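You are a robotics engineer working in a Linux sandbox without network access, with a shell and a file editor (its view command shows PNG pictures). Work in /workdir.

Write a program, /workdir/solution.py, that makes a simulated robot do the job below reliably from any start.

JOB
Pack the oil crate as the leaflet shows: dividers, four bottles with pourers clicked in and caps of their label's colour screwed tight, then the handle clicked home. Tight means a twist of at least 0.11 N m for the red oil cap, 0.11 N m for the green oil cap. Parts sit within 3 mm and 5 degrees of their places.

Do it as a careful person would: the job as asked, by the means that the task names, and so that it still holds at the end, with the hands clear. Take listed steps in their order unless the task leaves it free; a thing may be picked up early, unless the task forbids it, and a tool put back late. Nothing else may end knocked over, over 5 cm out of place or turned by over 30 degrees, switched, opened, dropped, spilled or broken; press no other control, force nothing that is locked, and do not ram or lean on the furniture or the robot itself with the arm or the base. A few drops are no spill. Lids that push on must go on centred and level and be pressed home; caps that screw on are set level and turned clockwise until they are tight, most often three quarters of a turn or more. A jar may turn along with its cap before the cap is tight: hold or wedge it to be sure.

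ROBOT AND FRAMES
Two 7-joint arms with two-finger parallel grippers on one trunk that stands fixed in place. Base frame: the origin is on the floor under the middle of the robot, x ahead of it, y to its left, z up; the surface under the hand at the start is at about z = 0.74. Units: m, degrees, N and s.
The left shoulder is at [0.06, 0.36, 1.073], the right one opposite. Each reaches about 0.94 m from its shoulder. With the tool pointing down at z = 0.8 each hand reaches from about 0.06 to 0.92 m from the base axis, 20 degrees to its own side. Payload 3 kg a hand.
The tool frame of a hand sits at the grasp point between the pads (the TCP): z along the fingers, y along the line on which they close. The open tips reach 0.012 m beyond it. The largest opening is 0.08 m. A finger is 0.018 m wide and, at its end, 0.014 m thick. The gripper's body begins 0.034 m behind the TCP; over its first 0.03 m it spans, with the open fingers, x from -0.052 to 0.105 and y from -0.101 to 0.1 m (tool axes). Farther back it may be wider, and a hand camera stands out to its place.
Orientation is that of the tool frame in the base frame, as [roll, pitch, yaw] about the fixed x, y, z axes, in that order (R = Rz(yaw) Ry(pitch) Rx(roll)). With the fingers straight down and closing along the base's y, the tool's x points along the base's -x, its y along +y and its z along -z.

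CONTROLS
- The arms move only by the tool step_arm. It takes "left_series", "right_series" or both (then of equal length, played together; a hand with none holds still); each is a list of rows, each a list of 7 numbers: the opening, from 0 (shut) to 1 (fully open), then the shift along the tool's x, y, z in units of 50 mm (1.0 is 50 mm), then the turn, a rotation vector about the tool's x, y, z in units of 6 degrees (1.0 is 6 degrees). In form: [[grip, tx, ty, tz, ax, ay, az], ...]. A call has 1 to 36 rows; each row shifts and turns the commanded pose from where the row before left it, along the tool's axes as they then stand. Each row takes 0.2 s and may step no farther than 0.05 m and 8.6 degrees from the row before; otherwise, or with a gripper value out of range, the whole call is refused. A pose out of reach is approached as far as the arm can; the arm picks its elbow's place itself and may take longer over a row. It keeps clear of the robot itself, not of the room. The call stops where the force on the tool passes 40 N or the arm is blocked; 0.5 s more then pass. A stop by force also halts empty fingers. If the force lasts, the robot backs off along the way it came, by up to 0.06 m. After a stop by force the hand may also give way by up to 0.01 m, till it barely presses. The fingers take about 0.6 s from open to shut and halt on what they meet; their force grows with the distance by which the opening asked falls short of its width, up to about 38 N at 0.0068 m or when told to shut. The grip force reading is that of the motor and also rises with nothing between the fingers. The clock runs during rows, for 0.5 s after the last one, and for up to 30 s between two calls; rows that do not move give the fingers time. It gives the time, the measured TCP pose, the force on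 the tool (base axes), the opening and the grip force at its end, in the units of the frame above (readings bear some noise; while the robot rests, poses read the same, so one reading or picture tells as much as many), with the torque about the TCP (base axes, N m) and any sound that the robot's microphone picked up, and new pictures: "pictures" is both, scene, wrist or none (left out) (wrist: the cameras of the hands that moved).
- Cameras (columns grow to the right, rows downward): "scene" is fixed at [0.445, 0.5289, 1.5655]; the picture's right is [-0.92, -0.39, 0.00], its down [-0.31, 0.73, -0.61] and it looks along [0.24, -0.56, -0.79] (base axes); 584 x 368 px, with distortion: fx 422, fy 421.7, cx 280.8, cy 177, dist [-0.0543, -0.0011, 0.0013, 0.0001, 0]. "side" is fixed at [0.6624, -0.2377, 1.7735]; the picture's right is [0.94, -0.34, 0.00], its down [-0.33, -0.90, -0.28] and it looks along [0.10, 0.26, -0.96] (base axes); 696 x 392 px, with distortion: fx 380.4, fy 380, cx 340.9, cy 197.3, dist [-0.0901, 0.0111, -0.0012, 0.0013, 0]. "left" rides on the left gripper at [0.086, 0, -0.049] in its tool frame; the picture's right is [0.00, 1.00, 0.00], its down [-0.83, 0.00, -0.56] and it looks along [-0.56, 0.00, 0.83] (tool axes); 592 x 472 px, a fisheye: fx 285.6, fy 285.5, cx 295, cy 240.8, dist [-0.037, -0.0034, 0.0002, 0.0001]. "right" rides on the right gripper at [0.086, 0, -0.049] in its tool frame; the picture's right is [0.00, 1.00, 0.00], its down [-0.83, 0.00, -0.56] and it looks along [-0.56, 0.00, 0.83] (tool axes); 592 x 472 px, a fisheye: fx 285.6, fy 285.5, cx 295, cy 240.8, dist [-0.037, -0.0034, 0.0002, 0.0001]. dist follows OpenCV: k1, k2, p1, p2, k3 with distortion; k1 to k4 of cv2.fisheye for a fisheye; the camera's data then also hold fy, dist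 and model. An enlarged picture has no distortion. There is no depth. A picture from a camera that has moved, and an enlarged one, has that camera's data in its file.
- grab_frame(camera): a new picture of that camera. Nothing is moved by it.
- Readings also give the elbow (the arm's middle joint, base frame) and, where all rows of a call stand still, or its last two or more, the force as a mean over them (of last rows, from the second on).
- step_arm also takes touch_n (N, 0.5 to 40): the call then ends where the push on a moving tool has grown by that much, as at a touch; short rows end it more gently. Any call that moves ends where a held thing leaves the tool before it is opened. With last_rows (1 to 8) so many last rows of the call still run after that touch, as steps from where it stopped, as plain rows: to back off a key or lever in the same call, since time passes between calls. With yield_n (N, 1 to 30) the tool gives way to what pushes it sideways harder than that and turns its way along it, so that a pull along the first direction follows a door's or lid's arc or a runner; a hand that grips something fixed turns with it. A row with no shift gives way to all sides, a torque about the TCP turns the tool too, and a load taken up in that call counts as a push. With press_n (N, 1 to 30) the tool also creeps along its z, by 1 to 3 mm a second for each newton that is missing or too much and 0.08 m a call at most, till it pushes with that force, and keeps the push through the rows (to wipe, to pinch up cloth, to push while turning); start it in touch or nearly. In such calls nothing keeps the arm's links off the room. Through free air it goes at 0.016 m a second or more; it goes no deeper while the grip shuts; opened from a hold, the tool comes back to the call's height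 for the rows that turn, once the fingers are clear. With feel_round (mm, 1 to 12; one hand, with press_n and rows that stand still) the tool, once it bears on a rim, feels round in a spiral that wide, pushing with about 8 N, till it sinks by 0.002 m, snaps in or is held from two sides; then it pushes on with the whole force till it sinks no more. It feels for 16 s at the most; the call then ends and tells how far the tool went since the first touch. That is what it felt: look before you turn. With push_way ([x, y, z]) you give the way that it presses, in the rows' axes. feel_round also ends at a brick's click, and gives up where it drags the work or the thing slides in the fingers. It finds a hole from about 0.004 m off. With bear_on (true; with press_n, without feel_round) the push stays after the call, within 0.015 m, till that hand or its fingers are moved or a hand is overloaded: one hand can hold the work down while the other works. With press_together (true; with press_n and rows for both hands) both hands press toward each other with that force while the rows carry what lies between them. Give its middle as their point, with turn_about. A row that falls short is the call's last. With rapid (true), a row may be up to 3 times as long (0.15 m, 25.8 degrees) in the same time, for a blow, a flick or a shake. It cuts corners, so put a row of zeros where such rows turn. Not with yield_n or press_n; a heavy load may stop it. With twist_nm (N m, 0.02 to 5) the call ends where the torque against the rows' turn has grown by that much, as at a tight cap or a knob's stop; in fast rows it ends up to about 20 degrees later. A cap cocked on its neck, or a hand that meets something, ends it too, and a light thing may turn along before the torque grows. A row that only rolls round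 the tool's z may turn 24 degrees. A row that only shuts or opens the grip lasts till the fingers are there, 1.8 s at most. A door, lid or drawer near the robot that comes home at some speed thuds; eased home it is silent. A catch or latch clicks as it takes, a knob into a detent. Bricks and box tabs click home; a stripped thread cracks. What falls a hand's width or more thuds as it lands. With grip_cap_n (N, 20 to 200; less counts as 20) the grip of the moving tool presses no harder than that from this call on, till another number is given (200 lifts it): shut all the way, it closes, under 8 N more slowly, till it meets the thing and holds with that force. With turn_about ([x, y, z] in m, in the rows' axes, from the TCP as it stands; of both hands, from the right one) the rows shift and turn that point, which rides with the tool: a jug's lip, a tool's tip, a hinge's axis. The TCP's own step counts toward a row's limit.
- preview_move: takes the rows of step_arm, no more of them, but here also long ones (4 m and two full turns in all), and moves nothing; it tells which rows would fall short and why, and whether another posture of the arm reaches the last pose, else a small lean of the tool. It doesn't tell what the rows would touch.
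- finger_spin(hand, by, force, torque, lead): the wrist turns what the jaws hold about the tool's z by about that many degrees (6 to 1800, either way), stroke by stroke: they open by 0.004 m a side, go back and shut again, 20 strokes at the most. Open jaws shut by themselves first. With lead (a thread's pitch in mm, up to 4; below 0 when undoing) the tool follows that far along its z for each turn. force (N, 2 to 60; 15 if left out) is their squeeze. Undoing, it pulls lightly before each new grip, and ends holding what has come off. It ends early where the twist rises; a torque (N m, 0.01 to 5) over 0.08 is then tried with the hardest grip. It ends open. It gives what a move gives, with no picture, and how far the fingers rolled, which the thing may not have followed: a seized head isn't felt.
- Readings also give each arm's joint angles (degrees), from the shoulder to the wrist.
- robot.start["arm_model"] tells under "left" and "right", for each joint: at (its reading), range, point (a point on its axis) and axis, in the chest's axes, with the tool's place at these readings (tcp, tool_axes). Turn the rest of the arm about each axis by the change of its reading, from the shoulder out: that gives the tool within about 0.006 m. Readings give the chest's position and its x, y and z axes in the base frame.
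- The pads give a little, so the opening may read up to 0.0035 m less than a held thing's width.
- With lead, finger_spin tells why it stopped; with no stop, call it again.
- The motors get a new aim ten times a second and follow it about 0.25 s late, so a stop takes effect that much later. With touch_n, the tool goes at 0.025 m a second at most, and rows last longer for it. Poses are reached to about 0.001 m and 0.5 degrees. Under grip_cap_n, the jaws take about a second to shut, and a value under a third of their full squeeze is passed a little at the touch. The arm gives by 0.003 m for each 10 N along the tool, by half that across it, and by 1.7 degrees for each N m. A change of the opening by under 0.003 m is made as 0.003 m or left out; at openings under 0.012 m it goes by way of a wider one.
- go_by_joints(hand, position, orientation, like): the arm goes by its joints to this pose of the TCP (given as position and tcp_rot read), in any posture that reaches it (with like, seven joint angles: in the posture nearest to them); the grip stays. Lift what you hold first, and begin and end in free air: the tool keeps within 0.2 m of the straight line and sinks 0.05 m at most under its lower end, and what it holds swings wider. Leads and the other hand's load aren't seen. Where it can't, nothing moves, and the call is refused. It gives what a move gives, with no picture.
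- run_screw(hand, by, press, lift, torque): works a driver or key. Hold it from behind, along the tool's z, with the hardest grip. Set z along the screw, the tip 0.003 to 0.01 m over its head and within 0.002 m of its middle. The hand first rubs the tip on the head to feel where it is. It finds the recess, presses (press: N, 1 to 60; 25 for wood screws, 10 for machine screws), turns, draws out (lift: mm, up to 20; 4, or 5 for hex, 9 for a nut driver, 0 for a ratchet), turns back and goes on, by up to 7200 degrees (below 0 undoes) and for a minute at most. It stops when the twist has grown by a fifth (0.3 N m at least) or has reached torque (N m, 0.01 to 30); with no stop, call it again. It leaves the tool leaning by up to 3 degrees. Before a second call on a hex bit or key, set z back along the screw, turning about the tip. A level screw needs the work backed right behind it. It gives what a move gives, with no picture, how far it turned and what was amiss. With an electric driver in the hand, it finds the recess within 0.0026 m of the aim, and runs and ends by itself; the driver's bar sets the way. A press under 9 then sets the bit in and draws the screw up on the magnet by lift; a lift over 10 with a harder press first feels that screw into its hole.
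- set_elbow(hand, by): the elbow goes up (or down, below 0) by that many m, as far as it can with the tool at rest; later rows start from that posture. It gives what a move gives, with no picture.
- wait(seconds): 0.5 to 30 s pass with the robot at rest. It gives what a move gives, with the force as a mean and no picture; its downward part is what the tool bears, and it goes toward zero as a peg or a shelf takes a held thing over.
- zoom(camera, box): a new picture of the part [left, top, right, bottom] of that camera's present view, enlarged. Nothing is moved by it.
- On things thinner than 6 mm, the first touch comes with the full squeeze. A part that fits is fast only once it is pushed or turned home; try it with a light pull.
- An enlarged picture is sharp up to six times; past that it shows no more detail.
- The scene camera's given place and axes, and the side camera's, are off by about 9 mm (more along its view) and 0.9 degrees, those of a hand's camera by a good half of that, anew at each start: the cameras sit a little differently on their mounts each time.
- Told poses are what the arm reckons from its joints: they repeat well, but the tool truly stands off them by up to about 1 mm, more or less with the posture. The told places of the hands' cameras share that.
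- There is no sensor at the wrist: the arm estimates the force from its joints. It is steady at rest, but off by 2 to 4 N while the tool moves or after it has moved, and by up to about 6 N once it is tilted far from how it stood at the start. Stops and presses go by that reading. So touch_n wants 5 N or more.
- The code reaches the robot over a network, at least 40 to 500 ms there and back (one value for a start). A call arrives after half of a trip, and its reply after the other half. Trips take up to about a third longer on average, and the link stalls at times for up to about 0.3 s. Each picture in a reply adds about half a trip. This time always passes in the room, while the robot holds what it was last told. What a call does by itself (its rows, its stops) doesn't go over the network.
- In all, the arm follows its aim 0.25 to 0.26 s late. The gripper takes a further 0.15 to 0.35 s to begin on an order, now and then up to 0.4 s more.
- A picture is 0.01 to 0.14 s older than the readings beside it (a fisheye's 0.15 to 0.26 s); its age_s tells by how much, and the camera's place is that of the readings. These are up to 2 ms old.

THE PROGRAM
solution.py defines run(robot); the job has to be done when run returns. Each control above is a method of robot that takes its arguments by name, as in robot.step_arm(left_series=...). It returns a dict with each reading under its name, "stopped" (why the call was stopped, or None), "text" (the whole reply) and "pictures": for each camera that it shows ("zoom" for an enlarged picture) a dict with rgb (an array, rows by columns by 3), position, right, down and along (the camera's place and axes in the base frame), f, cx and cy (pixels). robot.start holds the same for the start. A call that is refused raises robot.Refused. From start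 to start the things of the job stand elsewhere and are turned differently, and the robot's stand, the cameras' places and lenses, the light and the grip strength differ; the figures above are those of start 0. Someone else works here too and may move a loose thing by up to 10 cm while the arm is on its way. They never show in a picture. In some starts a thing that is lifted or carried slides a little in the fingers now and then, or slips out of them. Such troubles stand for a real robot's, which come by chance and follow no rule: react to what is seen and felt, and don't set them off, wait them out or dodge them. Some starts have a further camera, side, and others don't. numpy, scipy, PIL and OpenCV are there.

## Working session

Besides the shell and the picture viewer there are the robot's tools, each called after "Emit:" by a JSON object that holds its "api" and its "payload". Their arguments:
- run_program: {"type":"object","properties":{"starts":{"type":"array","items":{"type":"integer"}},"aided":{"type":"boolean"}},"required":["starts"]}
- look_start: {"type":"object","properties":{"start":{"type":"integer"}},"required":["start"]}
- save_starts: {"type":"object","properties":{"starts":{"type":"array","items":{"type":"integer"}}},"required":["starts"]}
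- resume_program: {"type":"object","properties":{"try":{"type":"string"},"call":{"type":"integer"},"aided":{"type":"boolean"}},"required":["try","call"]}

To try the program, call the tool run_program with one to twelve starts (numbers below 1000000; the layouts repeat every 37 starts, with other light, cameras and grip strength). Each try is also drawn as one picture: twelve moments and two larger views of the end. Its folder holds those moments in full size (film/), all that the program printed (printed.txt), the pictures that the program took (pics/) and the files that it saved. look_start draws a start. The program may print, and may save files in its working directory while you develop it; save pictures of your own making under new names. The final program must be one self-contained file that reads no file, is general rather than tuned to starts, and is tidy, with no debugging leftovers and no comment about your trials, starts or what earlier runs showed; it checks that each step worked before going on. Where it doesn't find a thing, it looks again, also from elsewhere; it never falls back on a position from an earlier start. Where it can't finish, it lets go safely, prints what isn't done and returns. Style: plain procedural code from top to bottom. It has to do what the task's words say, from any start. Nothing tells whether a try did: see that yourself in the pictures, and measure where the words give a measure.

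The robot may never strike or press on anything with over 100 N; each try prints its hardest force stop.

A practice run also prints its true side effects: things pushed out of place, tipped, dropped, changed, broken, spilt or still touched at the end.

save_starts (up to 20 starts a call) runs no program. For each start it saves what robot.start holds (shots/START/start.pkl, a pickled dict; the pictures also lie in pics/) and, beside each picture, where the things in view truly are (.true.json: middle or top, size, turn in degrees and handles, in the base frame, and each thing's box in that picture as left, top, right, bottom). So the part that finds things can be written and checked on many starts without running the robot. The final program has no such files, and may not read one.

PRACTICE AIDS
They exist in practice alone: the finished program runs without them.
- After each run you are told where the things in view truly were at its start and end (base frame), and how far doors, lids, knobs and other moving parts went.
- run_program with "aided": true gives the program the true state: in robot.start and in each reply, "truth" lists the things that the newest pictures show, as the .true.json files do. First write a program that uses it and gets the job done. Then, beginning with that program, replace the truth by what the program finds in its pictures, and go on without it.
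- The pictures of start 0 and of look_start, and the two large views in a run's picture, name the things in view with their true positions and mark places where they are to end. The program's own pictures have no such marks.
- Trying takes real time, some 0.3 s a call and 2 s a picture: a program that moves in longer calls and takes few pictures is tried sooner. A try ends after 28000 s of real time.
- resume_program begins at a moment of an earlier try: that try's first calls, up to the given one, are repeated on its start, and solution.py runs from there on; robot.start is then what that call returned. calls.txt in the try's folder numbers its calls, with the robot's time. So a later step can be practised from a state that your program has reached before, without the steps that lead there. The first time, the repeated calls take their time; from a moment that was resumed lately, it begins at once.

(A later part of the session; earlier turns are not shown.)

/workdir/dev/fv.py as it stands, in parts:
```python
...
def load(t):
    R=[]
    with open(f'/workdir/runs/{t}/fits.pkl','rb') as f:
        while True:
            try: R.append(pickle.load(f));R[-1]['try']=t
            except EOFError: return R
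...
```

Emit:
{"api": "run_program", "payload": {"starts": [230,231,232,233,234,235,236,237,238,239,240,241]}}

```text
start 230: the program ran to its end; ended at 1004 s after 374 calls; force stops 0; side effects: none; picture: runs/078_start230/film.png
truly, at the start (base frame, m): oil gift crate middle [0.701, -0.122, 0.773], turned -71.0 degrees; slotted divider middle [0.795, 0.135, 0.773], turned -90.0 degrees; slotted divider middle [0.84, 0.135, 0.773], turned -90.0 degrees; sesame oil bottle middle [0.717, 0.2, 0.809], turned -54.0 degrees; sesame oil bottle middle [0.648, -0.39, 0.809], turned 106.0 degrees; perilla oil bottle middle [0.726, 0.059, 0.809], turned -177.0 degrees; perilla oil bottle middle [0.723, -0.295, 0.809], turned -114.0 degrees; oil pourer middle [0.626, 0.166, 0.756], turned -36.0 degrees; red oil cap middle [0.554, 0.045, 0.755], turned 115.0 degrees; oil pourer middle [0.719, -0.358, 0.756], turned -13.0 degrees; red oil cap middle [0.625, -0.276, 0.76], turned -87.0 degrees; oil pourer middle [0.622, 0.103, 0.756], turned 28.0 degrees; green oil cap middle [0.729, 0.281, 0.755], turned 23.0 degrees; oil pourer middle [0.662, -0.321, 0.756], turned -57.0 degrees; green oil cap middle [0.56, -0.521, 0.755], turned 32.0 degrees; crate handle middle [0.83, -0.375, 0.825], turned -90.0 degrees
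truly, at the end (base frame, m): oil gift crate middle [0.639, -0.092, 0.773], turned -67.0 degrees; slotted divider middle [0.64, -0.093, 0.776], turned -67.0 degrees; slotted divider middle [0.639, -0.092, 0.776], turned -157.0 degrees; sesame oil bottle middle [0.605, -0.078, 0.812], turned -68.0 degrees; sesame oil bottle middle [0.625, -0.127, 0.812], turned 114.0 degrees; perilla oil bottle middle [0.674, -0.107, 0.812], turned 113.0 degrees; perilla oil bottle middle [0.653, -0.057, 0.812], turned -66.0 degrees; oil pourer middle [0.653, -0.057, 0.879], turned -25.0 degrees; red oil cap middle [0.625, -0.127, 0.879], turned 109.0 degrees; oil pourer middle [0.674, -0.107, 0.879], turned 40.0 degrees; red oil cap middle [0.605, -0.078, 0.879], turned -80.0 degrees; oil pourer middle [0.625, -0.127, 0.879], turned 38.0 degrees; green oil cap middle [0.653, -0.057, 0.879], turned 1.0 degrees; oil pourer middle [0.605, -0.078, 0.879], turned -65.0 degrees; green oil cap middle [0.674, -0.107, 0.879], turned 39.0 degrees; crate handle middle [0.639, -0.092, 0.856], turned -67.0 degrees
The crate is packed.

start 231: the program ran to its end; ended at 1171 s after 411 calls; force stops 0; side effects: none; picture: runs/078_start231/film.png
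truly, at the start (base frame, m): oil gift crate middle [0.764, 0.02, 0.773], turned -60.0 degrees; slotted divider middle [0.841, 0.279, 0.773], turned -88.0 degrees; slotted divider middle [0.886, 0.28, 0.773], turned -88.0 degrees; sesame oil bottle middle [0.779, 0.314, 0.809], turned 141.0 degrees; sesame oil bottle middle [0.77, -0.275, 0.809], turned -90.0 degrees; perilla oil bottle middle [0.795, 0.227, 0.809], turned -118.0 degrees; perilla oil bottle middle [0.754, -0.141, 0.809], turned 152.0 degrees; oil pourer middle [0.642, 0.43, 0.751], turned 68.0 degrees; red oil cap middle [0.715, 0.212, 0.76], turned -38.0 degrees; oil pourer middle [0.685, -0.266, 0.756], turned -60.0 degrees; red oil cap middle [0.769, -0.211, 0.76], turned -24.0 degrees; oil pourer middle [0.632, 0.244, 0.756], turned -92.0 degrees; green oil cap middle [0.698, 0.301, 0.76], turned 10.0 degrees; oil pourer middle [0.7, -0.197, 0.756], turned -90.0 degrees; green oil cap middle [0.605, -0.087, 0.755], turned -1.0 degrees; crate handle middle [0.88, -0.225, 0.825], turned -90.0 degrees
truly, at the end (base frame, m): oil gift crate middle [0.691, 0.021, 0.773], turned -60.0 degrees; slotted divider middle [0.691, 0.02, 0.776], turned -60.0 degrees; slotted divider middle [0.691, 0.02, 0.776], turned -150.0 degrees; sesame oil bottle middle [0.654, 0.031, 0.812], turned 120.0 degrees; sesame oil bottle middle [0.68, -0.016, 0.812], turned -60.0 degrees; perilla oil bottle middle [0.727, 0.01, 0.812], turned -60.0 degrees; perilla oil bottle middle [0.702, 0.057, 0.812], turned 120.0 degrees; oil pourer middle [0.654, 0.031, 0.879], turned 64.0 degrees; red oil cap middle [0.654, 0.031, 0.879], turned -67.0 degrees; oil pourer middle [0.68, -0.016, 0.879], turned -60.0 degrees; red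 oil cap middle [0.68, -0.016, 0.879], turned 36.0 degrees; oil pourer middle [0.702, 0.057, 0.879], turned -123.0 degrees; green oil cap middle [0.727, 0.01, 0.879], turned 25.0 degrees; oil pourer middle [0.727, 0.01, 0.879], turned -91.0 degrees; green oil cap middle [0.702, 0.057, 0.879], turned 60.0 degrees; crate handle middle [0.691, 0.021, 0.856], turned -60.0 degrees
The crate is packed.

start 232: the program ran to its end; ended at 1160 s after 469 calls; force stops 0; side effects: none; picture: runs/078_start232/film.png
truly, at the start (base frame, m): oil gift crate middle [0.775, -0.071, 0.773], turned 10.0 degrees; slotted divider middle [0.795, 0.185, 0.773], turned -90.0 degrees; slotted divider middle [0.84, 0.185, 0.773], turned -90.0 degrees; sesame oil bottle middle [0.732, 0.2, 0.809], turned -171.0 degrees; sesame oil bottle middle [0.622, -0.151, 0.804], turned -167.0 degrees; perilla oil bottle middle [0.741, 0.098, 0.809], turned -1.0 degrees; perilla oil bottle middle [0.745, -0.352, 0.809], turned 68.0 degrees; oil pourer middle [0.573, 0.039, 0.751], turned 100.0 degrees; red oil cap middle [0.664, 0.078, 0.76], turned 161.0 degrees; oil pourer middle [0.68, -0.365, 0.756], turned -12.0 degrees; red oil cap middle [0.661, -0.259, 0.76], turned -112.0 degrees; oil pourer middle [0.531, 0.145, 0.75], turned -95.0 degrees; green oil cap middle [0.668, 0.259, 0.76], turned 65.0 degrees; oil pourer middle [0.738, -0.259, 0.756], turned 87.0 degrees; green oil cap middle [0.6, -0.446, 0.76], turned -156.0 degrees; crate handle middle [0.833, -0.346, 0.825], turned -89.0 degrees
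truly, at the end (base frame, m): oil gift crate middle [0.679, -0.031, 0.773], turned -5.0 degrees; slotted divider middle [0.679, -0.031, 0.776], turned -5.0 degrees; slotted divider middle [0.68, -0.031, 0.776], turned -95.0 degrees; sesame oil bottle middle [0.708, -0.007, 0.812], turned 176.0 degrees; sesame oil bottle middle [0.655, -0.002, 0.812], turned 176.0 degrees; perilla oil bottle middle [0.651, -0.055, 0.812], turned -5.0 degrees; perilla oil bottle middle [0.704, -0.059, 0.812], turned 175.0 degrees; oil pourer middle [0.655, -0.002, 0.879], turned -158.0 degrees; red oil cap middle [0.655, -0.002, 0.879], turned -158.0 degrees; oil pourer middle [0.704, -0.059, 0.879], turned -18.0 degrees; red oil cap middle [0.708, -0.007, 0.879], turned -72.0 degrees; oil pourer middle [0.708, -0.007, 0.879], turned 7.0 degrees; green oil cap middle [0.651, -0.055, 0.879], turned 84.0 degrees; oil pourer middle [0.651, -0.055, 0.879], turned 65.0 degrees; green oil cap middle [0.704, -0.059, 0.879], turned 154.0 degrees; crate handle middle [0.679, -0.031, 0.856], turned 175.0 degrees
Trouble: the divider won't go in.
Trouble: the divider slipped out of the left hand.
Trouble: the pourer isn't where it was.
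The crate is packed.

start 233: the program ran to its end; ended at 1227 s after 451 calls; force stops 0; side effects: none; picture: runs/078_start233/film.png
truly, at the start (base frame, m): oil gift crate middle [0.793, -0.088, 0.773], turned -161.0 degrees; slotted divider middle [0.845, 0.185, 0.773], turned -90.0 degrees; slotted divider middle [0.89, 0.185, 0.773], turned -90.0 degrees; sesame oil bottle middle [0.789, 0.281, 0.809], turned -48.0 degrees; sesame oil bottle middle [0.686, -0.313, 0.809], turned 178.0 degrees; perilla oil bottle middle [0.801, 0.195, 0.809], turned -172.0 degrees; perilla oil bottle middle [0.757, -0.25, 0.809], turned 73.0 degrees; oil pourer middle [0.623, 0.328, 0.751], turned -127.0 degrees; red oil cap middle [0.644, 0.102, 0.76], turned -130.0 degrees; oil pourer middle [0.689, -0.257, 0.756], turned -31.0 degrees; red oil cap middle [0.661, -0.065, 0.755], turned 128.0 degrees; oil pourer middle [0.651, 0.193, 0.756], turned -132.0 degrees; green oil cap middle [0.67, 0.27, 0.76], turned -90.0 degrees; oil pourer middle [0.742, -0.331, 0.756], turned 147.0 degrees; green oil cap middle [0.652, -0.416, 0.76], turned -92.0 degrees; crate handle middle [0.865, -0.339, 0.825], turned -92.0 degrees
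truly, at the end (base frame, m): oil gift crate middle [0.675, -0.037, 0.773], turned 173.0 degrees; slotted divider middle [0.675, -0.037, 0.776], turned -7.0 degrees; slotted divider middle [0.675, -0.037, 0.776], turned -97.0 degrees; sesame oil bottle middle [0.705, -0.013, 0.812], turned -4.0 degrees; sesame oil bottle middle [0.653, -0.006, 0.812], turned 173.0 degrees; perilla oil bottle middle [0.646, -0.06, 0.812], turned 173.0 degrees; perilla oil bottle middle [0.698, -0.066, 0.812], turned 173.0 degrees; oil pourer middle [0.653, -0.006, 0.879], turned -86.0 degrees; red oil cap middle [0.653, -0.006, 0.879], turned -93.0 degrees; oil pourer middle [0.705, -0.013, 0.879], turned -22.0 degrees; red oil cap middle [0.705, -0.013, 0.879], turned 123.0 degrees; oil pourer middle [0.646, -0.06, 0.879], turned 174.0 degrees; green oil cap middle [0.698, -0.066, 0.879], turned -71.0 degrees; oil pourer middle [0.698, -0.066, 0.879], turned 156.0 degrees; green oil cap middle [0.646, -0.06, 0.879], turned -100.0 degrees; crate handle middle [0.675, -0.037, 0.856], turned 173.0 degrees
Trouble: the crate isn't where it was.
The crate is packed.

start 234: the program ran to its end; ended at 1069 s after 392 calls; force stops 0; side effects: none; picture: runs/078_start234/film.png
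truly, at the start (base frame, m): oil gift crate middle [0.705, -0.019, 0.773], turned -17.0 degrees; slotted divider middle [0.846, 0.23, 0.773], turned -90.0 degrees; slotted divider middle [0.891, 0.23, 0.773], turned -90.0 degrees; sesame oil bottle middle [0.752, 0.303, 0.809], turned -10.0 degrees; sesame oil bottle middle [0.764, -0.316, 0.809], turned -89.0 degrees; perilla oil bottle middle [0.772, 0.167, 0.809], turned 98.0 degrees; perilla oil bottle middle [0.79, -0.179, 0.809], turned -108.0 degrees; oil pourer middle [0.674, 0.286, 0.756], turned -72.0 degrees; red oil cap middle [0.598, 0.136, 0.755], turned -1.0 degrees; oil pourer middle [0.683, -0.237, 0.756], turned -140.0 degrees; red oil cap middle [0.662, -0.183, 0.76], turned -89.0 degrees; oil pourer middle [0.646, 0.231, 0.756], turned -39.0 degrees; green oil cap middle [0.603, 0.297, 0.755], turned -22.0 degrees; oil pourer middle [0.777, -0.241, 0.756], turned 86.0 degrees; green oil cap middle [0.692, -0.36, 0.76], turned -121.0 degrees; crate handle middle [0.873, -0.265, 0.825], turned -89.0 degrees
truly, at the end (base frame, m): oil gift crate middle [0.714, -0.016, 0.773], turned -14.0 degrees; slotted divider middle [0.714, -0.016, 0.776], turned -14.0 degrees; slotted divider middle [0.714, -0.016, 0.776], turned -104.0 degrees; sesame oil bottle middle [0.733, -0.049, 0.812], turned -14.0 degrees; sesame oil bottle middle [0.682, -0.035, 0.812], turned -13.0 degrees; perilla oil bottle middle [0.695, 0.016, 0.812], turned 165.0 degrees; perilla oil bottle middle [0.746, 0.003, 0.812], turned 166.0 degrees; oil pourer middle [0.746, 0.003, 0.879], turned -87.0 degrees; red oil cap middle [0.733, -0.049, 0.879], turned -30.0 degrees; oil pourer middle [0.682, -0.035, 0.879], turned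 -144.0 degrees; red oil cap middle [0.682, -0.035, 0.879], turned -52.0 degrees; oil pourer middle [0.695, 0.016, 0.879], turned -41.0 degrees; green oil cap middle [0.695, 0.016, 0.879], turned -22.0 degrees; oil pourer middle [0.733, -0.049, 0.879], turned 113.0 degrees; green oil cap middle [0.746, 0.003, 0.879], turned -87.0 degrees; crate handle middle [0.714, -0.016, 0.856], turned -14.0 degrees
The crate is packed.

start 235: the program ran to its end; ended at 966 s after 383 calls; force stops 0; side effects: none; picture: runs/078_start235/film.png
truly, at the start (base frame, m): oil gift crate middle [0.69, -0.073, 0.773], turned -176.0 degrees; slotted divider middle [0.695, 0.185, 0.773], turned -90.0 degrees; slotted divider middle [0.74, 0.185, 0.773], turned -90.0 degrees; sesame oil bottle middle [0.645, 0.273, 0.809], turned -104.0 degrees; sesame oil bottle middle [0.61, -0.382, 0.809], turned -89.0 degrees; perilla oil bottle middle [0.594, 0.113, 0.809], turned 59.0 degrees; perilla oil bottle middle [0.619, -0.315, 0.809], turned -109.0 degrees; oil pourer middle [0.55, 0.213, 0.756], turned -90.0 degrees; red oil cap middle [0.496, 0.192, 0.76], turned 135.0 degrees; oil pourer middle [0.539, -0.362, 0.756], turned -89.0 degrees; red oil cap middle [0.518, -0.147, 0.755], turned 117.0 degrees; oil pourer middle [0.457, 0.123, 0.751], turned -130.0 degrees; green oil cap middle [0.54, 0.269, 0.76], turned -150.0 degrees; oil pourer middle [0.538, -0.306, 0.756], turned -89.0 degrees; green oil cap middle [0.491, -0.312, 0.76], turned 83.0 degrees; crate handle middle [0.719, -0.33, 0.825], turned -89.0 degrees
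truly, at the end (base frame, m): oil gift crate middle [0.67, -0.053, 0.773], turned -174.0 degrees; slotted divider middle [0.67, -0.053, 0.776], turned 6.0 degrees; slotted divider middle [0.67, -0.053, 0.776], turned -84.0 degrees; sesame oil bottle middle [0.641, -0.029, 0.812], turned -174.0 degrees; sesame oil bottle middle [0.695, -0.024, 0.812], turned 6.0 degrees; perilla oil bottle middle [0.647, -0.081, 0.812], turned 6.0 degrees; perilla oil bottle middle [0.699, -0.077, 0.812], turned 8.0 degrees; oil pourer middle [0.647, -0.081, 0.879], turned -84.0 degrees; red oil cap middle [0.641, -0.029, 0.879], turned 95.0 degrees; oil pourer middle [0.641, -0.029, 0.879], turned -84.0 degrees; red oil cap middle [0.695, -0.024, 0.879], turned 108.0 degrees; oil pourer middle [0.695, -0.024, 0.879], turned -80.0 degrees; green oil cap middle [0.647, -0.081, 0.879], turned 171.0 degrees; oil pourer middle [0.699, -0.077, 0.879], turned -80.0 degrees; green oil cap middle [0.699, -0.077, 0.879], turned 136.0 degrees; crate handle middle [0.67, -0.053, 0.856], turned -174.0 degrees
The crate is packed.

start 236: the program ran to its end; ended at 1043 s after 404 calls; force stops 0; side effects: none; picture: runs/078_start236/film.png
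truly, at the start (base frame, m): oil gift crate middle [0.795, -0.03, 0.773], turned -10.0 degrees; slotted divider middle [0.8, 0.254, 0.773], turned -91.0 degrees; slotted divider middle [0.845, 0.254, 0.773], turned -91.0 degrees; sesame oil bottle middle [0.734, 0.322, 0.809], turned -163.0 degrees; sesame oil bottle middle [0.707, -0.329, 0.809], turned -15.0 degrees; perilla oil bottle middle [0.73, 0.217, 0.809], turned 89.0 degrees; perilla oil bottle middle [0.651, -0.192, 0.809], turned -18.0 degrees; oil pourer middle [0.566, 0.087, 0.751], turned -111.0 degrees; red oil cap middle [0.646, 0.224, 0.76], turned -137.0 degrees; oil pourer middle [0.62, -0.296, 0.756], turned -86.0 degrees; red oil cap middle [0.61, -0.128, 0.755], turned 60.0 degrees; oil pourer middle [0.552, 0.129, 0.751], turned -7.0 degrees; green oil cap middle [0.658, 0.281, 0.76], turned -163.0 degrees; oil pourer middle [0.711, -0.198, 0.756], turned 43.0 degrees; green oil cap middle [0.62, -0.36, 0.76], turned -90.0 degrees; crate handle middle [0.83, -0.275, 0.825], turned -90.0 degrees
truly, at the end (base frame, m): oil gift crate middle [0.685, 0.01, 0.773], turned -1.0 degrees; slotted divider middle [0.685, 0.01, 0.776], turned -1.0 degrees; slotted divider middle [0.685, 0.01, 0.776], turned -91.0 degrees; sesame oil bottle middle [0.71, -0.017, 0.812], turned 179.0 degrees; sesame oil bottle middle [0.658, -0.016, 0.812], turned -1.0 degrees; perilla oil bottle middle [0.66, 0.038, 0.812], turned -2.0 degrees; perilla oil bottle middle [0.712, 0.037, 0.812], turned -1.0 degrees; oil pourer middle [0.658, -0.016, 0.879], turned -26.0 degrees; red oil cap middle [0.658, -0.016, 0.879], turned -123.0 degrees; oil pourer middle [0.71, -0.017, 0.879], turned -71.0 degrees; red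 oil cap middle [0.71, -0.017, 0.879], turned 2.0 degrees; oil pourer middle [0.712, 0.037, 0.879], turned 34.0 degrees; green oil cap middle [0.66, 0.038, 0.879], turned -150.0 degrees; oil pourer middle [0.66, 0.038, 0.879], turned 26.0 degrees; green oil cap middle [0.712, 0.037, 0.879], turned -90.0 degrees; crate handle middle [0.685, 0.01, 0.856], turned 179.0 degrees
Trouble: the crate isn't where it was.
The crate is packed.

start 237: the program ran to its end; ended at 1096 s after 410 calls; force stops 0; side effects: none; picture: runs/078_start237/film.png
truly, at the start (base frame, m): oil gift crate middle [0.682, -0.103, 0.773], turned 75.0 degrees; slotted divider middle [0.695, 0.185, 0.773], turned -90.0 degrees; slotted divider middle [0.74, 0.185, 0.773], turned -90.0 degrees; sesame oil bottle middle [0.581, 0.256, 0.809], turned 105.0 degrees; sesame oil bottle middle [0.621, -0.373, 0.809], turned 116.0 degrees; perilla oil bottle middle [0.62, 0.153, 0.809], turned -22.0 degrees; perilla oil bottle middle [0.648, -0.274, 0.809], turned -48.0 degrees; oil pourer middle [0.603, 0.329, 0.751], turned 23.0 degrees; red oil cap middle [0.492, 0.154, 0.76], turned 48.0 degrees; oil pourer middle [0.531, -0.332, 0.756], turned -148.0 degrees; red oil cap middle [0.524, -0.258, 0.76], turned -96.0 degrees; oil pourer middle [0.556, 0.131, 0.756], turned -48.0 degrees; green oil cap middle [0.452, 0.223, 0.755], turned 19.0 degrees; oil pourer middle [0.51, -0.13, 0.751], turned -173.0 degrees; green oil cap middle [0.49, -0.38, 0.76], turned -63.0 degrees; crate handle middle [0.723, -0.365, 0.825], turned -96.0 degrees
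truly, at the end (base frame, m): oil gift crate middle [0.66, -0.061, 0.773], turned 74.0 degrees; slotted divider middle [0.661, -0.061, 0.776], turned -106.0 degrees; slotted divider middle [0.661, -0.061, 0.776], turned -16.0 degrees; sesame oil bottle middle [0.628, -0.079, 0.812], turned 76.0 degrees; sesame oil bottle middle [0.643, -0.029, 0.812], turned -106.0 degrees; perilla oil bottle middle [0.693, -0.042, 0.812], turned -106.0 degrees; perilla oil bottle middle [0.678, -0.095, 0.812], turned 74.0 degrees; oil pourer middle [0.628, -0.079, 0.879], turned 7.0 degrees; red oil cap middle [0.643, -0.029, 0.879], turned 78.0 degrees; oil pourer middle [0.693, -0.042, 0.879], turned -150.0 degrees; red oil cap middle [0.628, -0.079, 0.879], turned -94.0 degrees; oil pourer middle [0.678, -0.095, 0.879], turned -19.0 degrees; green oil cap middle [0.678, -0.095, 0.879], turned -48.0 degrees; oil pourer middle [0.643, -0.029, 0.879], turned -151.0 degrees; green oil cap middle [0.693, -0.042, 0.879], turned -67.0 degrees; crate handle middle [0.66, -0.061, 0.856], turned -106.0 degrees
Trouble: the pourer isn't where it was.
The crate is packed.

start 238: the program ran to its end; ended at 965 s after 387 calls; force stops 0; side effects: none; picture: runs/078_start238/film.png
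truly, at the start (base frame, m): oil gift crate middle [0.792, -0.115, 0.773], turned -22.0 degrees; slotted divider middle [0.785, 0.15, 0.773], turned -88.0 degrees; slotted divider middle [0.83, 0.151, 0.773], turned -88.0 degrees; sesame oil bottle middle [0.709, 0.197, 0.809], turned -88.0 degrees; sesame oil bottle middle [0.651, -0.346, 0.809], turned 94.0 degrees; perilla oil bottle middle [0.737, 0.074, 0.809], turned -65.0 degrees; perilla oil bottle middle [0.759, -0.4, 0.809], turned -118.0 degrees; oil pourer middle [0.567, -0.012, 0.751], turned 78.0 degrees; red oil cap middle [0.651, 0.06, 0.76], turned -146.0 degrees; oil pourer middle [0.65, -0.403, 0.756], turned -90.0 degrees; red oil cap middle [0.71, -0.323, 0.76], turned 25.0 degrees; oil pourer middle [0.626, 0.146, 0.756], turned -13.0 degrees; green oil cap middle [0.621, 0.218, 0.76], turned 57.0 degrees; oil pourer middle [0.624, -0.23, 0.751], turned 47.0 degrees; green oil cap middle [0.612, -0.522, 0.755], turned 46.0 degrees; crate handle middle [0.83, -0.375, 0.825], turned -90.0 degrees
truly, at the end (base frame, m): oil gift crate middle [0.616, -0.115, 0.773], turned 12.0 degrees; slotted divider middle [0.617, -0.115, 0.776], turned -168.0 degrees; slotted divider middle [0.617, -0.115, 0.776], turned -78.0 degrees; sesame oil bottle middle [0.595, -0.146, 0.812], turned -168.0 degrees; sesame oil bottle middle [0.648, -0.135, 0.812], turned -168.0 degrees; perilla oil bottle middle [0.637, -0.084, 0.812], turned 12.0 degrees; perilla oil bottle middle [0.585, -0.094, 0.812], turned 13.0 degrees; oil pourer middle [0.637, -0.084, 0.879], turned -165.0 degrees; red oil cap middle [0.648, -0.135, 0.879], turned -148.0 degrees; red oil cap middle [0.595, -0.146, 0.879], turned 52.0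 degrees; oil pourer middle [0.595, -0.146, 0.879], turned -16.0 degrees; green oil cap middle [0.585, -0.094, 0.879], turned -6.0 degrees; oil pourer middle [0.585, -0.094, 0.879], turned 60.0 degrees; green oil cap middle [0.637, -0.084, 0.879], turned 13.0 degrees; crate handle middle [0.616, -0.115, 0.856], turned -168.0 degrees; handle tray middle [0.725, -0.375, 0.752], turned -90.0 degrees
The crate is packed.

start 239: the program ran to its end; ended at 1033 s after 442 calls; force stops 0; side effects: none; picture: runs/078_start239/film.png
truly, at the start (base frame, m): oil gift crate middle [0.735, -0.164, 0.773], turned -103.0 degrees; slotted divider middle [0.795, 0.085, 0.773], turned -90.0 degrees; slotted divider middle [0.84, 0.085, 0.773], turned -90.0 degrees; sesame oil bottle middle [0.746, 0.146, 0.809], turned -69.0 degrees; sesame oil bottle middle [0.72, -0.475, 0.809], turned -90.0 degrees; perilla oil bottle middle [0.743, 0.035, 0.809], turned -39.0 degrees; perilla oil bottle middle [0.752, -0.4, 0.809], turned -104.0 degrees; oil pourer middle [0.56, 0.222, 0.751], turned 28.0 degrees; red oil cap middle [0.658, 0.014, 0.76], turned -167.0 degrees; oil pourer middle [0.616, -0.444, 0.756], turned -152.0 degrees; red oil cap middle [0.633, -0.334, 0.76], turned 142.0 degrees; oil pourer middle [0.597, 0.043, 0.756], turned 63.0 degrees; green oil cap middle [0.659, 0.117, 0.76], turned 65.0 degrees; oil pourer middle [0.624, -0.206, 0.751], turned -75.0 degrees; green oil cap middle [0.657, -0.523, 0.76], turned 103.0 degrees; crate handle middle [0.83, -0.425, 0.825], turned -90.0 degrees
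truly, at the end (base frame, m): oil gift crate middle [0.609, -0.127, 0.773], turned -102.0 degrees; slotted divider middle [0.609, -0.128, 0.776], turned -102.0 degrees; slotted divider middle [0.609, -0.127, 0.776], turned -12.0 degrees; sesame oil bottle middle [0.577, -0.147, 0.812], turned -102.0 degrees; sesame oil bottle middle [0.59, -0.095, 0.812], turned -101.0 degrees; perilla oil bottle middle [0.641, -0.108, 0.812], turned -102.0 degrees; perilla oil bottle middle [0.63, -0.159, 0.812], turned -101.0 degrees; red oil cap middle [0.577, -0.147, 0.879], turned 151.0 degrees; oil pourer middle [0.63, -0.159, 0.879], turned -119.0 degrees; red oil cap middle [0.59, -0.095, 0.879], turned 178.0 degrees; oil pourer middle [0.577, -0.147, 0.879], turned 66.0 degrees; green oil cap middle [0.641, -0.108, 0.879], turned 68.0 degrees; oil pourer middle [0.59, -0.095, 0.879], turned -70.0 degrees; green oil cap middle [0.63, -0.159, 0.879], turned 138.0 degrees; crate handle middle [0.609, -0.127, 0.856], turned -102.0 degrees; handle tray middle [0.725, -0.425, 0.752], turned -90.0 degrees
The crate is packed.

start 240: the program ran to its end; ended at 1088 s after 421 calls; force stops 0; side effects: none; picture: runs/078_start240/film.png
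truly, at the start (base frame, m): oil gift crate middle [0.759, -0.035, 0.773], turned 44.0 degrees; slotted divider middle [0.795, 0.235, 0.773], turned -90.0 degrees; slotted divider middle [0.84, 0.235, 0.773], turned -90.0 degrees; sesame oil bottle middle [0.681, 0.312, 0.809], turned -173.0 degrees; sesame oil bottle middle [0.721, -0.336, 0.809], turned -92.0 degrees; perilla oil bottle middle [0.735, 0.151, 0.809], turned -48.0 degrees; perilla oil bottle middle [0.706, -0.266, 0.809], turned -175.0 degrees; oil pourer middle [0.623, 0.4, 0.75], turned 12.0 degrees; red oil cap middle [0.62, 0.15, 0.76], turned -90.0 degrees; oil pourer middle [0.67, -0.336, 0.756], turned 6.0 degrees; red oil cap middle [0.626, -0.086, 0.755], turned 147.0 degrees; oil pourer middle [0.554, 0.185, 0.751], turned 127.0 degrees; green oil cap middle [0.604, 0.297, 0.76], turned -143.0 degrees; oil pourer middle [0.631, -0.211, 0.756], turned -168.0 degrees; green oil cap middle [0.685, -0.392, 0.76], turned 54.0 degrees; crate handle middle [0.832, -0.289, 0.825], turned -92.0 degrees
truly, at the end (base frame, m): oil gift crate middle [0.696, 0.004, 0.773], turned 45.0 degrees; slotted divider middle [0.696, 0.004, 0.776], turned -135.0 degrees; slotted divider middle [0.696, 0.004, 0.776], turned -45.0 degrees; sesame oil bottle middle [0.697, 0.041, 0.812], turned -134.0 degrees; sesame oil bottle middle [0.658, 0.005, 0.812], turned -135.0 degrees; perilla oil bottle middle [0.697, -0.034, 0.812], turned -135.0 degrees; perilla oil bottle middle [0.733, 0.004, 0.812], turned -135.0 degrees; oil pourer middle [0.658, 0.005, 0.879], turned 48.0 degrees; red oil cap middle [0.658, 0.005, 0.879], turned -91.0 degrees; oil pourer middle [0.733, 0.004, 0.879], turned 4.0 degrees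; red oil cap middle [0.697, 0.041, 0.879], turned -149.0 degrees; oil pourer middle [0.697, 0.041, 0.879], turned 56.0 degrees; green oil cap middle [0.733, 0.004, 0.879], turned -142.0 degrees; oil pourer middle [0.697, -0.034, 0.879], turned -168.0 degrees; green oil cap middle [0.697, -0.034, 0.879], turned 55.0 degrees; crate handle middle [0.696, 0.004, 0.856], turned -135.0 degrees
The crate is packed.

start 241: the program ran to its end; ended at 1109 s after 387 calls; force stops 0; side effects: none; picture: runs/078_start241/film.png
truly, at the start (base frame, m): oil gift crate middle [0.662, 0.016, 0.773], turned -96.0 degrees; slotted divider middle [0.695, 0.285, 0.773], turned -90.0 degrees; slotted divider middle [0.74, 0.285, 0.773], turned -90.0 degrees; sesame oil bottle middle [0.62, 0.335, 0.809], turned -90.0 degrees; sesame oil bottle middle [0.598, -0.287, 0.809], turned -92.0 degrees; perilla oil bottle middle [0.637, 0.267, 0.809], turned 165.0 degrees; perilla oil bottle middle [0.528, -0.154, 0.809], turned 34.0 degrees; oil pourer middle [0.574, 0.431, 0.751], turned -163.0 degrees; red oil cap middle [0.451, 0.175, 0.755], turned -39.0 degrees; oil pourer middle [0.529, -0.262, 0.756], turned -92.0 degrees; red oil cap middle [0.525, -0.015, 0.755], turned -82.0 degrees; oil pourer middle [0.456, 0.245, 0.751], turned -18.0 degrees; green oil cap middle [0.541, 0.317, 0.76], turned 43.0 degrees; oil pourer middle [0.524, -0.216, 0.756], turned 108.0 degrees; green oil cap middle [0.531, -0.318, 0.76], turned 52.0 degrees; crate handle middle [0.71, -0.24, 0.825], turned -92.0 degrees
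truly, at the end (base frame, m): oil gift crate middle [0.669, 0.015, 0.773], turned -96.0 degrees; slotted divider middle [0.669, 0.015, 0.776], turned -96.0 degrees; slotted divider middle [0.669, 0.016, 0.776], turned -6.0 degrees; sesame oil bottle middle [0.645, 0.044, 0.812], turned -96.0 degrees; sesame oil bottle middle [0.64, -0.007, 0.812], turned -96.0 degrees; perilla oil bottle middle [0.699, 0.039, 0.812], turned 84.0 degrees; perilla oil bottle middle [0.693, -0.014, 0.812], turned 87.0 degrees; oil pourer middle [0.699, 0.039, 0.879], turned -154.0 degrees; red oil cap middle [0.645, 0.044, 0.879], turned -91.0 degrees; oil pourer middle [0.64, -0.007, 0.879], turned -83.0 degrees; red oil cap middle [0.64, -0.007, 0.879], turned 152.0 degrees; oil pourer middle [0.645, 0.044, 0.879], turned -53.0 degrees; green oil cap middle [0.699, 0.039, 0.879], turned 37.0 degrees; oil pourer middle [0.693, -0.014, 0.879], turned 153.0 degrees; green oil cap middle [0.693, -0.014, 0.879], turned 117.0 degrees; crate handle middle [0.669, 0.015, 0.856], turned -96.0 degrees
Trouble: the pourer isn't where it was.
The crate is packed.
```

View /workdir/runs/078_start232/film.png

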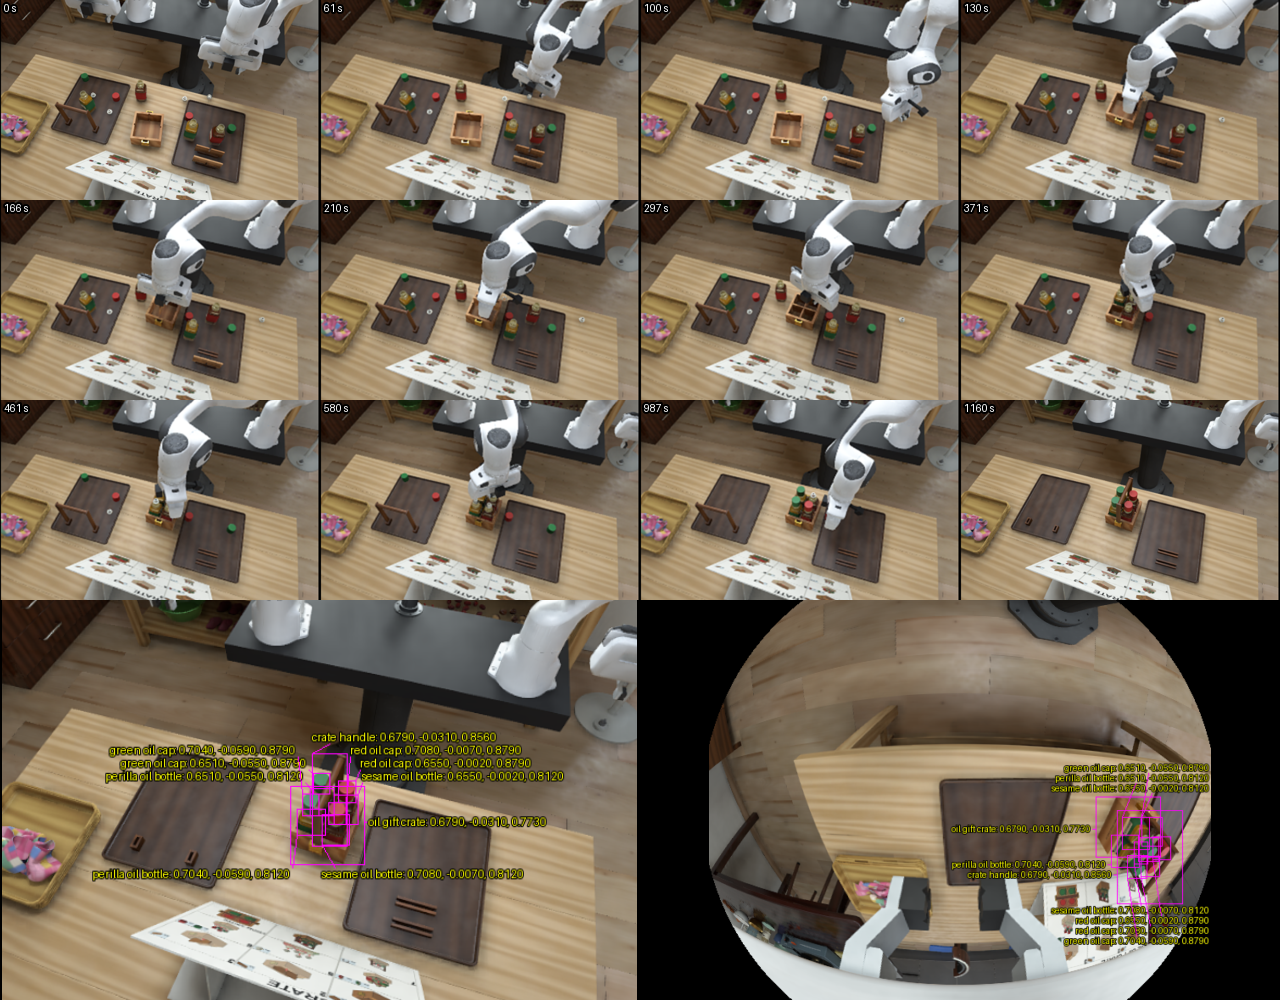

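```bash
cd /workdir; ls runs/078_start232 runs/078_start232/film; cat runs/078_start232/printed.txt; ls runs/078_start232/pics | wc -l; sed -n 1,5p runs/078_start232/calls.txt
```

```text
runs/078_start232:
calls.txt
film
film.png
pics
printed.txt
solution.py

runs/078_start232/film:
00_0s.png
01_61s.png
02_100s.png
03_130s.png
04_166s.png
05_210s.png
06_297s.png
07_371s.png
08_461s.png
09_580s.png
10_987s.png
11_1160s.png
Trouble: the divider won't go in.
Trouble: the divider slipped out of the left hand.
Trouble: the pourer isn't where it was.
The crate is packed.
324
1 0.8 s step_arm
2 1.6 s step_arm
3 4.6 s step_arm
4 8.1 s step_arm
5 10.2 s step_arm
```

```bash
cd /workdir; ls . start0 start0/pics dev | head -150; ls shots | head -3; ls shots/$(ls shots | head -1)/pics; python - <<'E'
import json,glob
f=sorted(glob.glob('/workdir/shots/*/pics/*scene*.true.json'))[0];print(f)
d=json.load(open(f))
for t in (d if isinstance(d,list) else d.get('things',d)): print(str(t)[:330])
E
```

```text
.:
build.py
dev
exp1.py
exp2.py
exp3.py
exp4.py
exp5.py
exp6.py
exp7.py
exp8.py
lib0.py
pics
runs
shots
solution.py
src
src_v1
src_v10
src_v11
src_v12
src_v13
src_v2
src_v3
src_v4
src_v5
src_v6
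src_v7
src_v8
src_v9
start0
tools
view

dev:
base.py
cal0.py
cal1.py
cal2.py
cal3.py
cal4.py
cal5.py
col0.py
col1.py
dv.py
e0.py
fall.py
fam_b.py
fb.py
fc.py
fd.py
fing.pkl
fv.py
fz.py
hook.py
mounts.pkl
mounts2.pkl
ms.pkl
plan_map.py
pv.py
pw.py
px.py
py1.py
solution_run073.py
solution_v13.py
t1.py
t10.py
t11.py
t12.py
t13.py
t14.py
t15.py
t16.py
t17.py
t18.py
t19.py
t2.py
t20.py
t21.py
t22.py
t23.py
t24.py
t25.py
t26.py
t27.py
t28.py
t29.py
t3.py
t30.py
t31.py
t32.py
t4.py
t40.py
t41.py
t42.py
t43.py
t44.py
t45.py
t46.py
t47.py
t48.py
t49.py
t5.py
t50.py
t51.py
t52.py
t53.py
t54.py
t55.py
t56.py
t57.py
t58.py
t59.py
t6.py
t60.py
t61.py
t62.py
t7.py
t8.py
t9.py
x1.py
x10.py
x11.py
x12.py
x13.py
x14.py
x15.py
x16.py
x2.py
x3.py
x4.py
x5.py
x6.py
x7.py
x8.py
x9.py

start0:
pics

start0/pics:
000_left.json
000_left.png
000_right.json
000_right.png
000_scene.json
000_scene.png
000_side.json
000_side.png
0
1
10
000_left.json
000_left.png
000_left.true.json
000_right.json
000_right.png
000_right.true.json
000_scene.json
000_scene.png
000_scene.true.json
000_side.json
000_side.png
000_side.true.json
/workdir/shots/0/pics/000_scene.true.json
{'name': 'oil gift crate', 'centre': [0.769, 0.006, 0.773], 'size': [0.141, 0.12, 0.066], 'yaw': 13.0, 'tilt': 0, 'foot_top_z': [0.74, 0.806], 'box': [207, 147, 271, 210]}
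{'name': 'slotted divider', 'centre': [0.845, 0.235, 0.773], 'size': [0.108, 0.005, 0.056], 'yaw': -90.0, 'tilt': 0, 'foot_top_z': [0.745, 0.801], 'box': [143, 220, 172, 270]}
{'name': 'slotted divider', 'centre': [0.89, 0.235, 0.773], 'size': [0.108, 0.005, 0.056], 'yaw': -90.0, 'tilt': 180, 'foot_top_z': [0.745, 0.801], 'box': [124, 214, 161, 268]}
{'name': 'sesame oil bottle', 'centre': [0.794, 0.297, 0.809], 'size': [0.047, 0.047, 0.128], 'yaw': -57.0, 'tilt': 0, 'foot_top_z': [0.745, 0.873], 'box': [146, 253, 180, 298]}
{'name': 'sesame oil bottle', 'centre': [0.782, -0.293, 0.809], 'size': [0.047, 0.047, 0.128], 'yaw': -61.0, 'tilt': 0, 'foot_top_z': [0.745, 0.873], 'box': [275, 65, 293, 110]}
{'name': 'perilla oil bottle', 'centre': [0.796, 0.209, 0.809], 'size': [0.047, 0.047, 0.128], 'yaw': 26.0, 'tilt': 0, 'foot_top_z': [0.745, 0.873], 'box': [170, 216, 200, 261]}
{'name': 'perilla oil bottle', 'centre': [0.768, -0.216, 0.809], 'size': [0.047, 0.047, 0.128], 'yaw': -88.0, 'tilt': 0, 'foot_top_z': [0.745, 0.873], 'box': [267, 84, 289, 130]}
{'name': 'oil pourer', 'centre': [0.697, 0.311, 0.756], 'size': [0.022, 0.022, 0.023], 'yaw': 63.0, 'tilt': 0, 'foot_top_z': [0.745, 0.768], 'box': [200, 304, 213, 315]}
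{'name': 'red oil cap', 'centre': [0.731, 0.143, 0.76], 'size': [0.032, 0.032, 0.03], 'yaw': -2.0, 'tilt': 0, 'foot_top_z': [0.745, 0.775], 'box': [221, 223, 238, 243]}
{'name': 'oil pourer', 'centre': [0.669, -0.283, 0.756], 'size': [0.022, 0.022, 0.023], 'yaw': 30.0, 'tilt': 0, 'foot_top_z': [0.745, 0.768], 'box': [317, 110, 326, 119]}
{'name': 'red oil cap', 'centre': [0.687, -0.187, 0.76], 'size': [0.032, 0.032, 0.03], 'yaw': 29.0, 'tilt': 0, 'foot_top_z': [0.745, 0.775], 'box': [296, 128, 309, 145]}
{'name': 'oil pourer', 'centre': [0.606, 0.212, 0.751], 'size': [0.022, 0.022, 0.023], 'yaw': 109.0, 'tilt': 0, 'foot_top_z': [0.74, 0.763], 'box': [264, 278, 275, 289]}
{'name': 'green oil cap', 'centre': [0.647, 0.305, 0.76], 'size': [0.032, 0.032, 0.03], 'yaw': -5.0, 'tilt': 0, 'foot_top_z': [0.745, 0.775], 'box': [221, 305, 240, 326]}
{'name': 'oil pourer', 'centre': [0.698, -0.24, 0.756], 'size': [0.022, 0.022, 0.023], 'yaw': -88.0, 'tilt': 0, 'foot_top_z': [0.745, 0.768], 'box': [301, 117, 310, 127]}
{'name': 'green oil cap', 'centre': [0.696, -0.347, 0.76], 'size': [0.032, 0.032, 0.03], 'yaw': 168.0, 'tilt': 0, 'foot_top_z': [0.745, 0.775], 'box': [313, 89, 326, 104]}
{'name': 'crate handle', 'centre': [0.879, -0.263, 0.825], 'size': [0.132, 0.018, 0.16], 'yaw': -88.0, 'tilt': 0, 'foot_top_z': [0.745, 0.905], 'box': [230, 41, 260, 114]}
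```

View /workdir/start0/pics/000_scene.png

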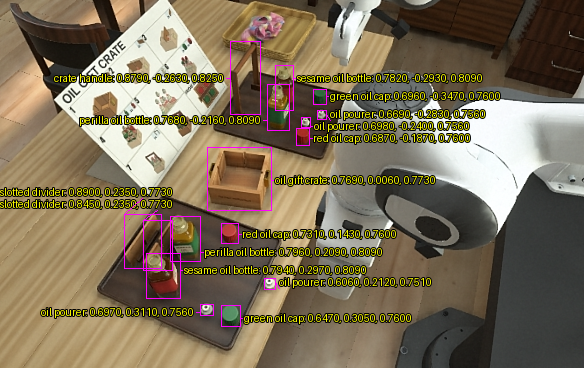

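```bash
cd /workdir; ls -t view | tail -30; ls pics | head; ls runs | head -8; ls runs/001_start0/pics | head -40
```

```text
a.png
a2.png
a1.png
h8.png
leaf_all.png
leaf.png
chk059b.png
chk059.png
fz.png
t6.png
18.png
b.png
maps1.png
maps0.png
f.png
cl0.png
sv0.png
003_start0
004_start0
005_start0
005_start5
006_start31
007_start31
008_start5
009_start20ls: cannot access 'runs/001_start0/pics': No such file or directory
```

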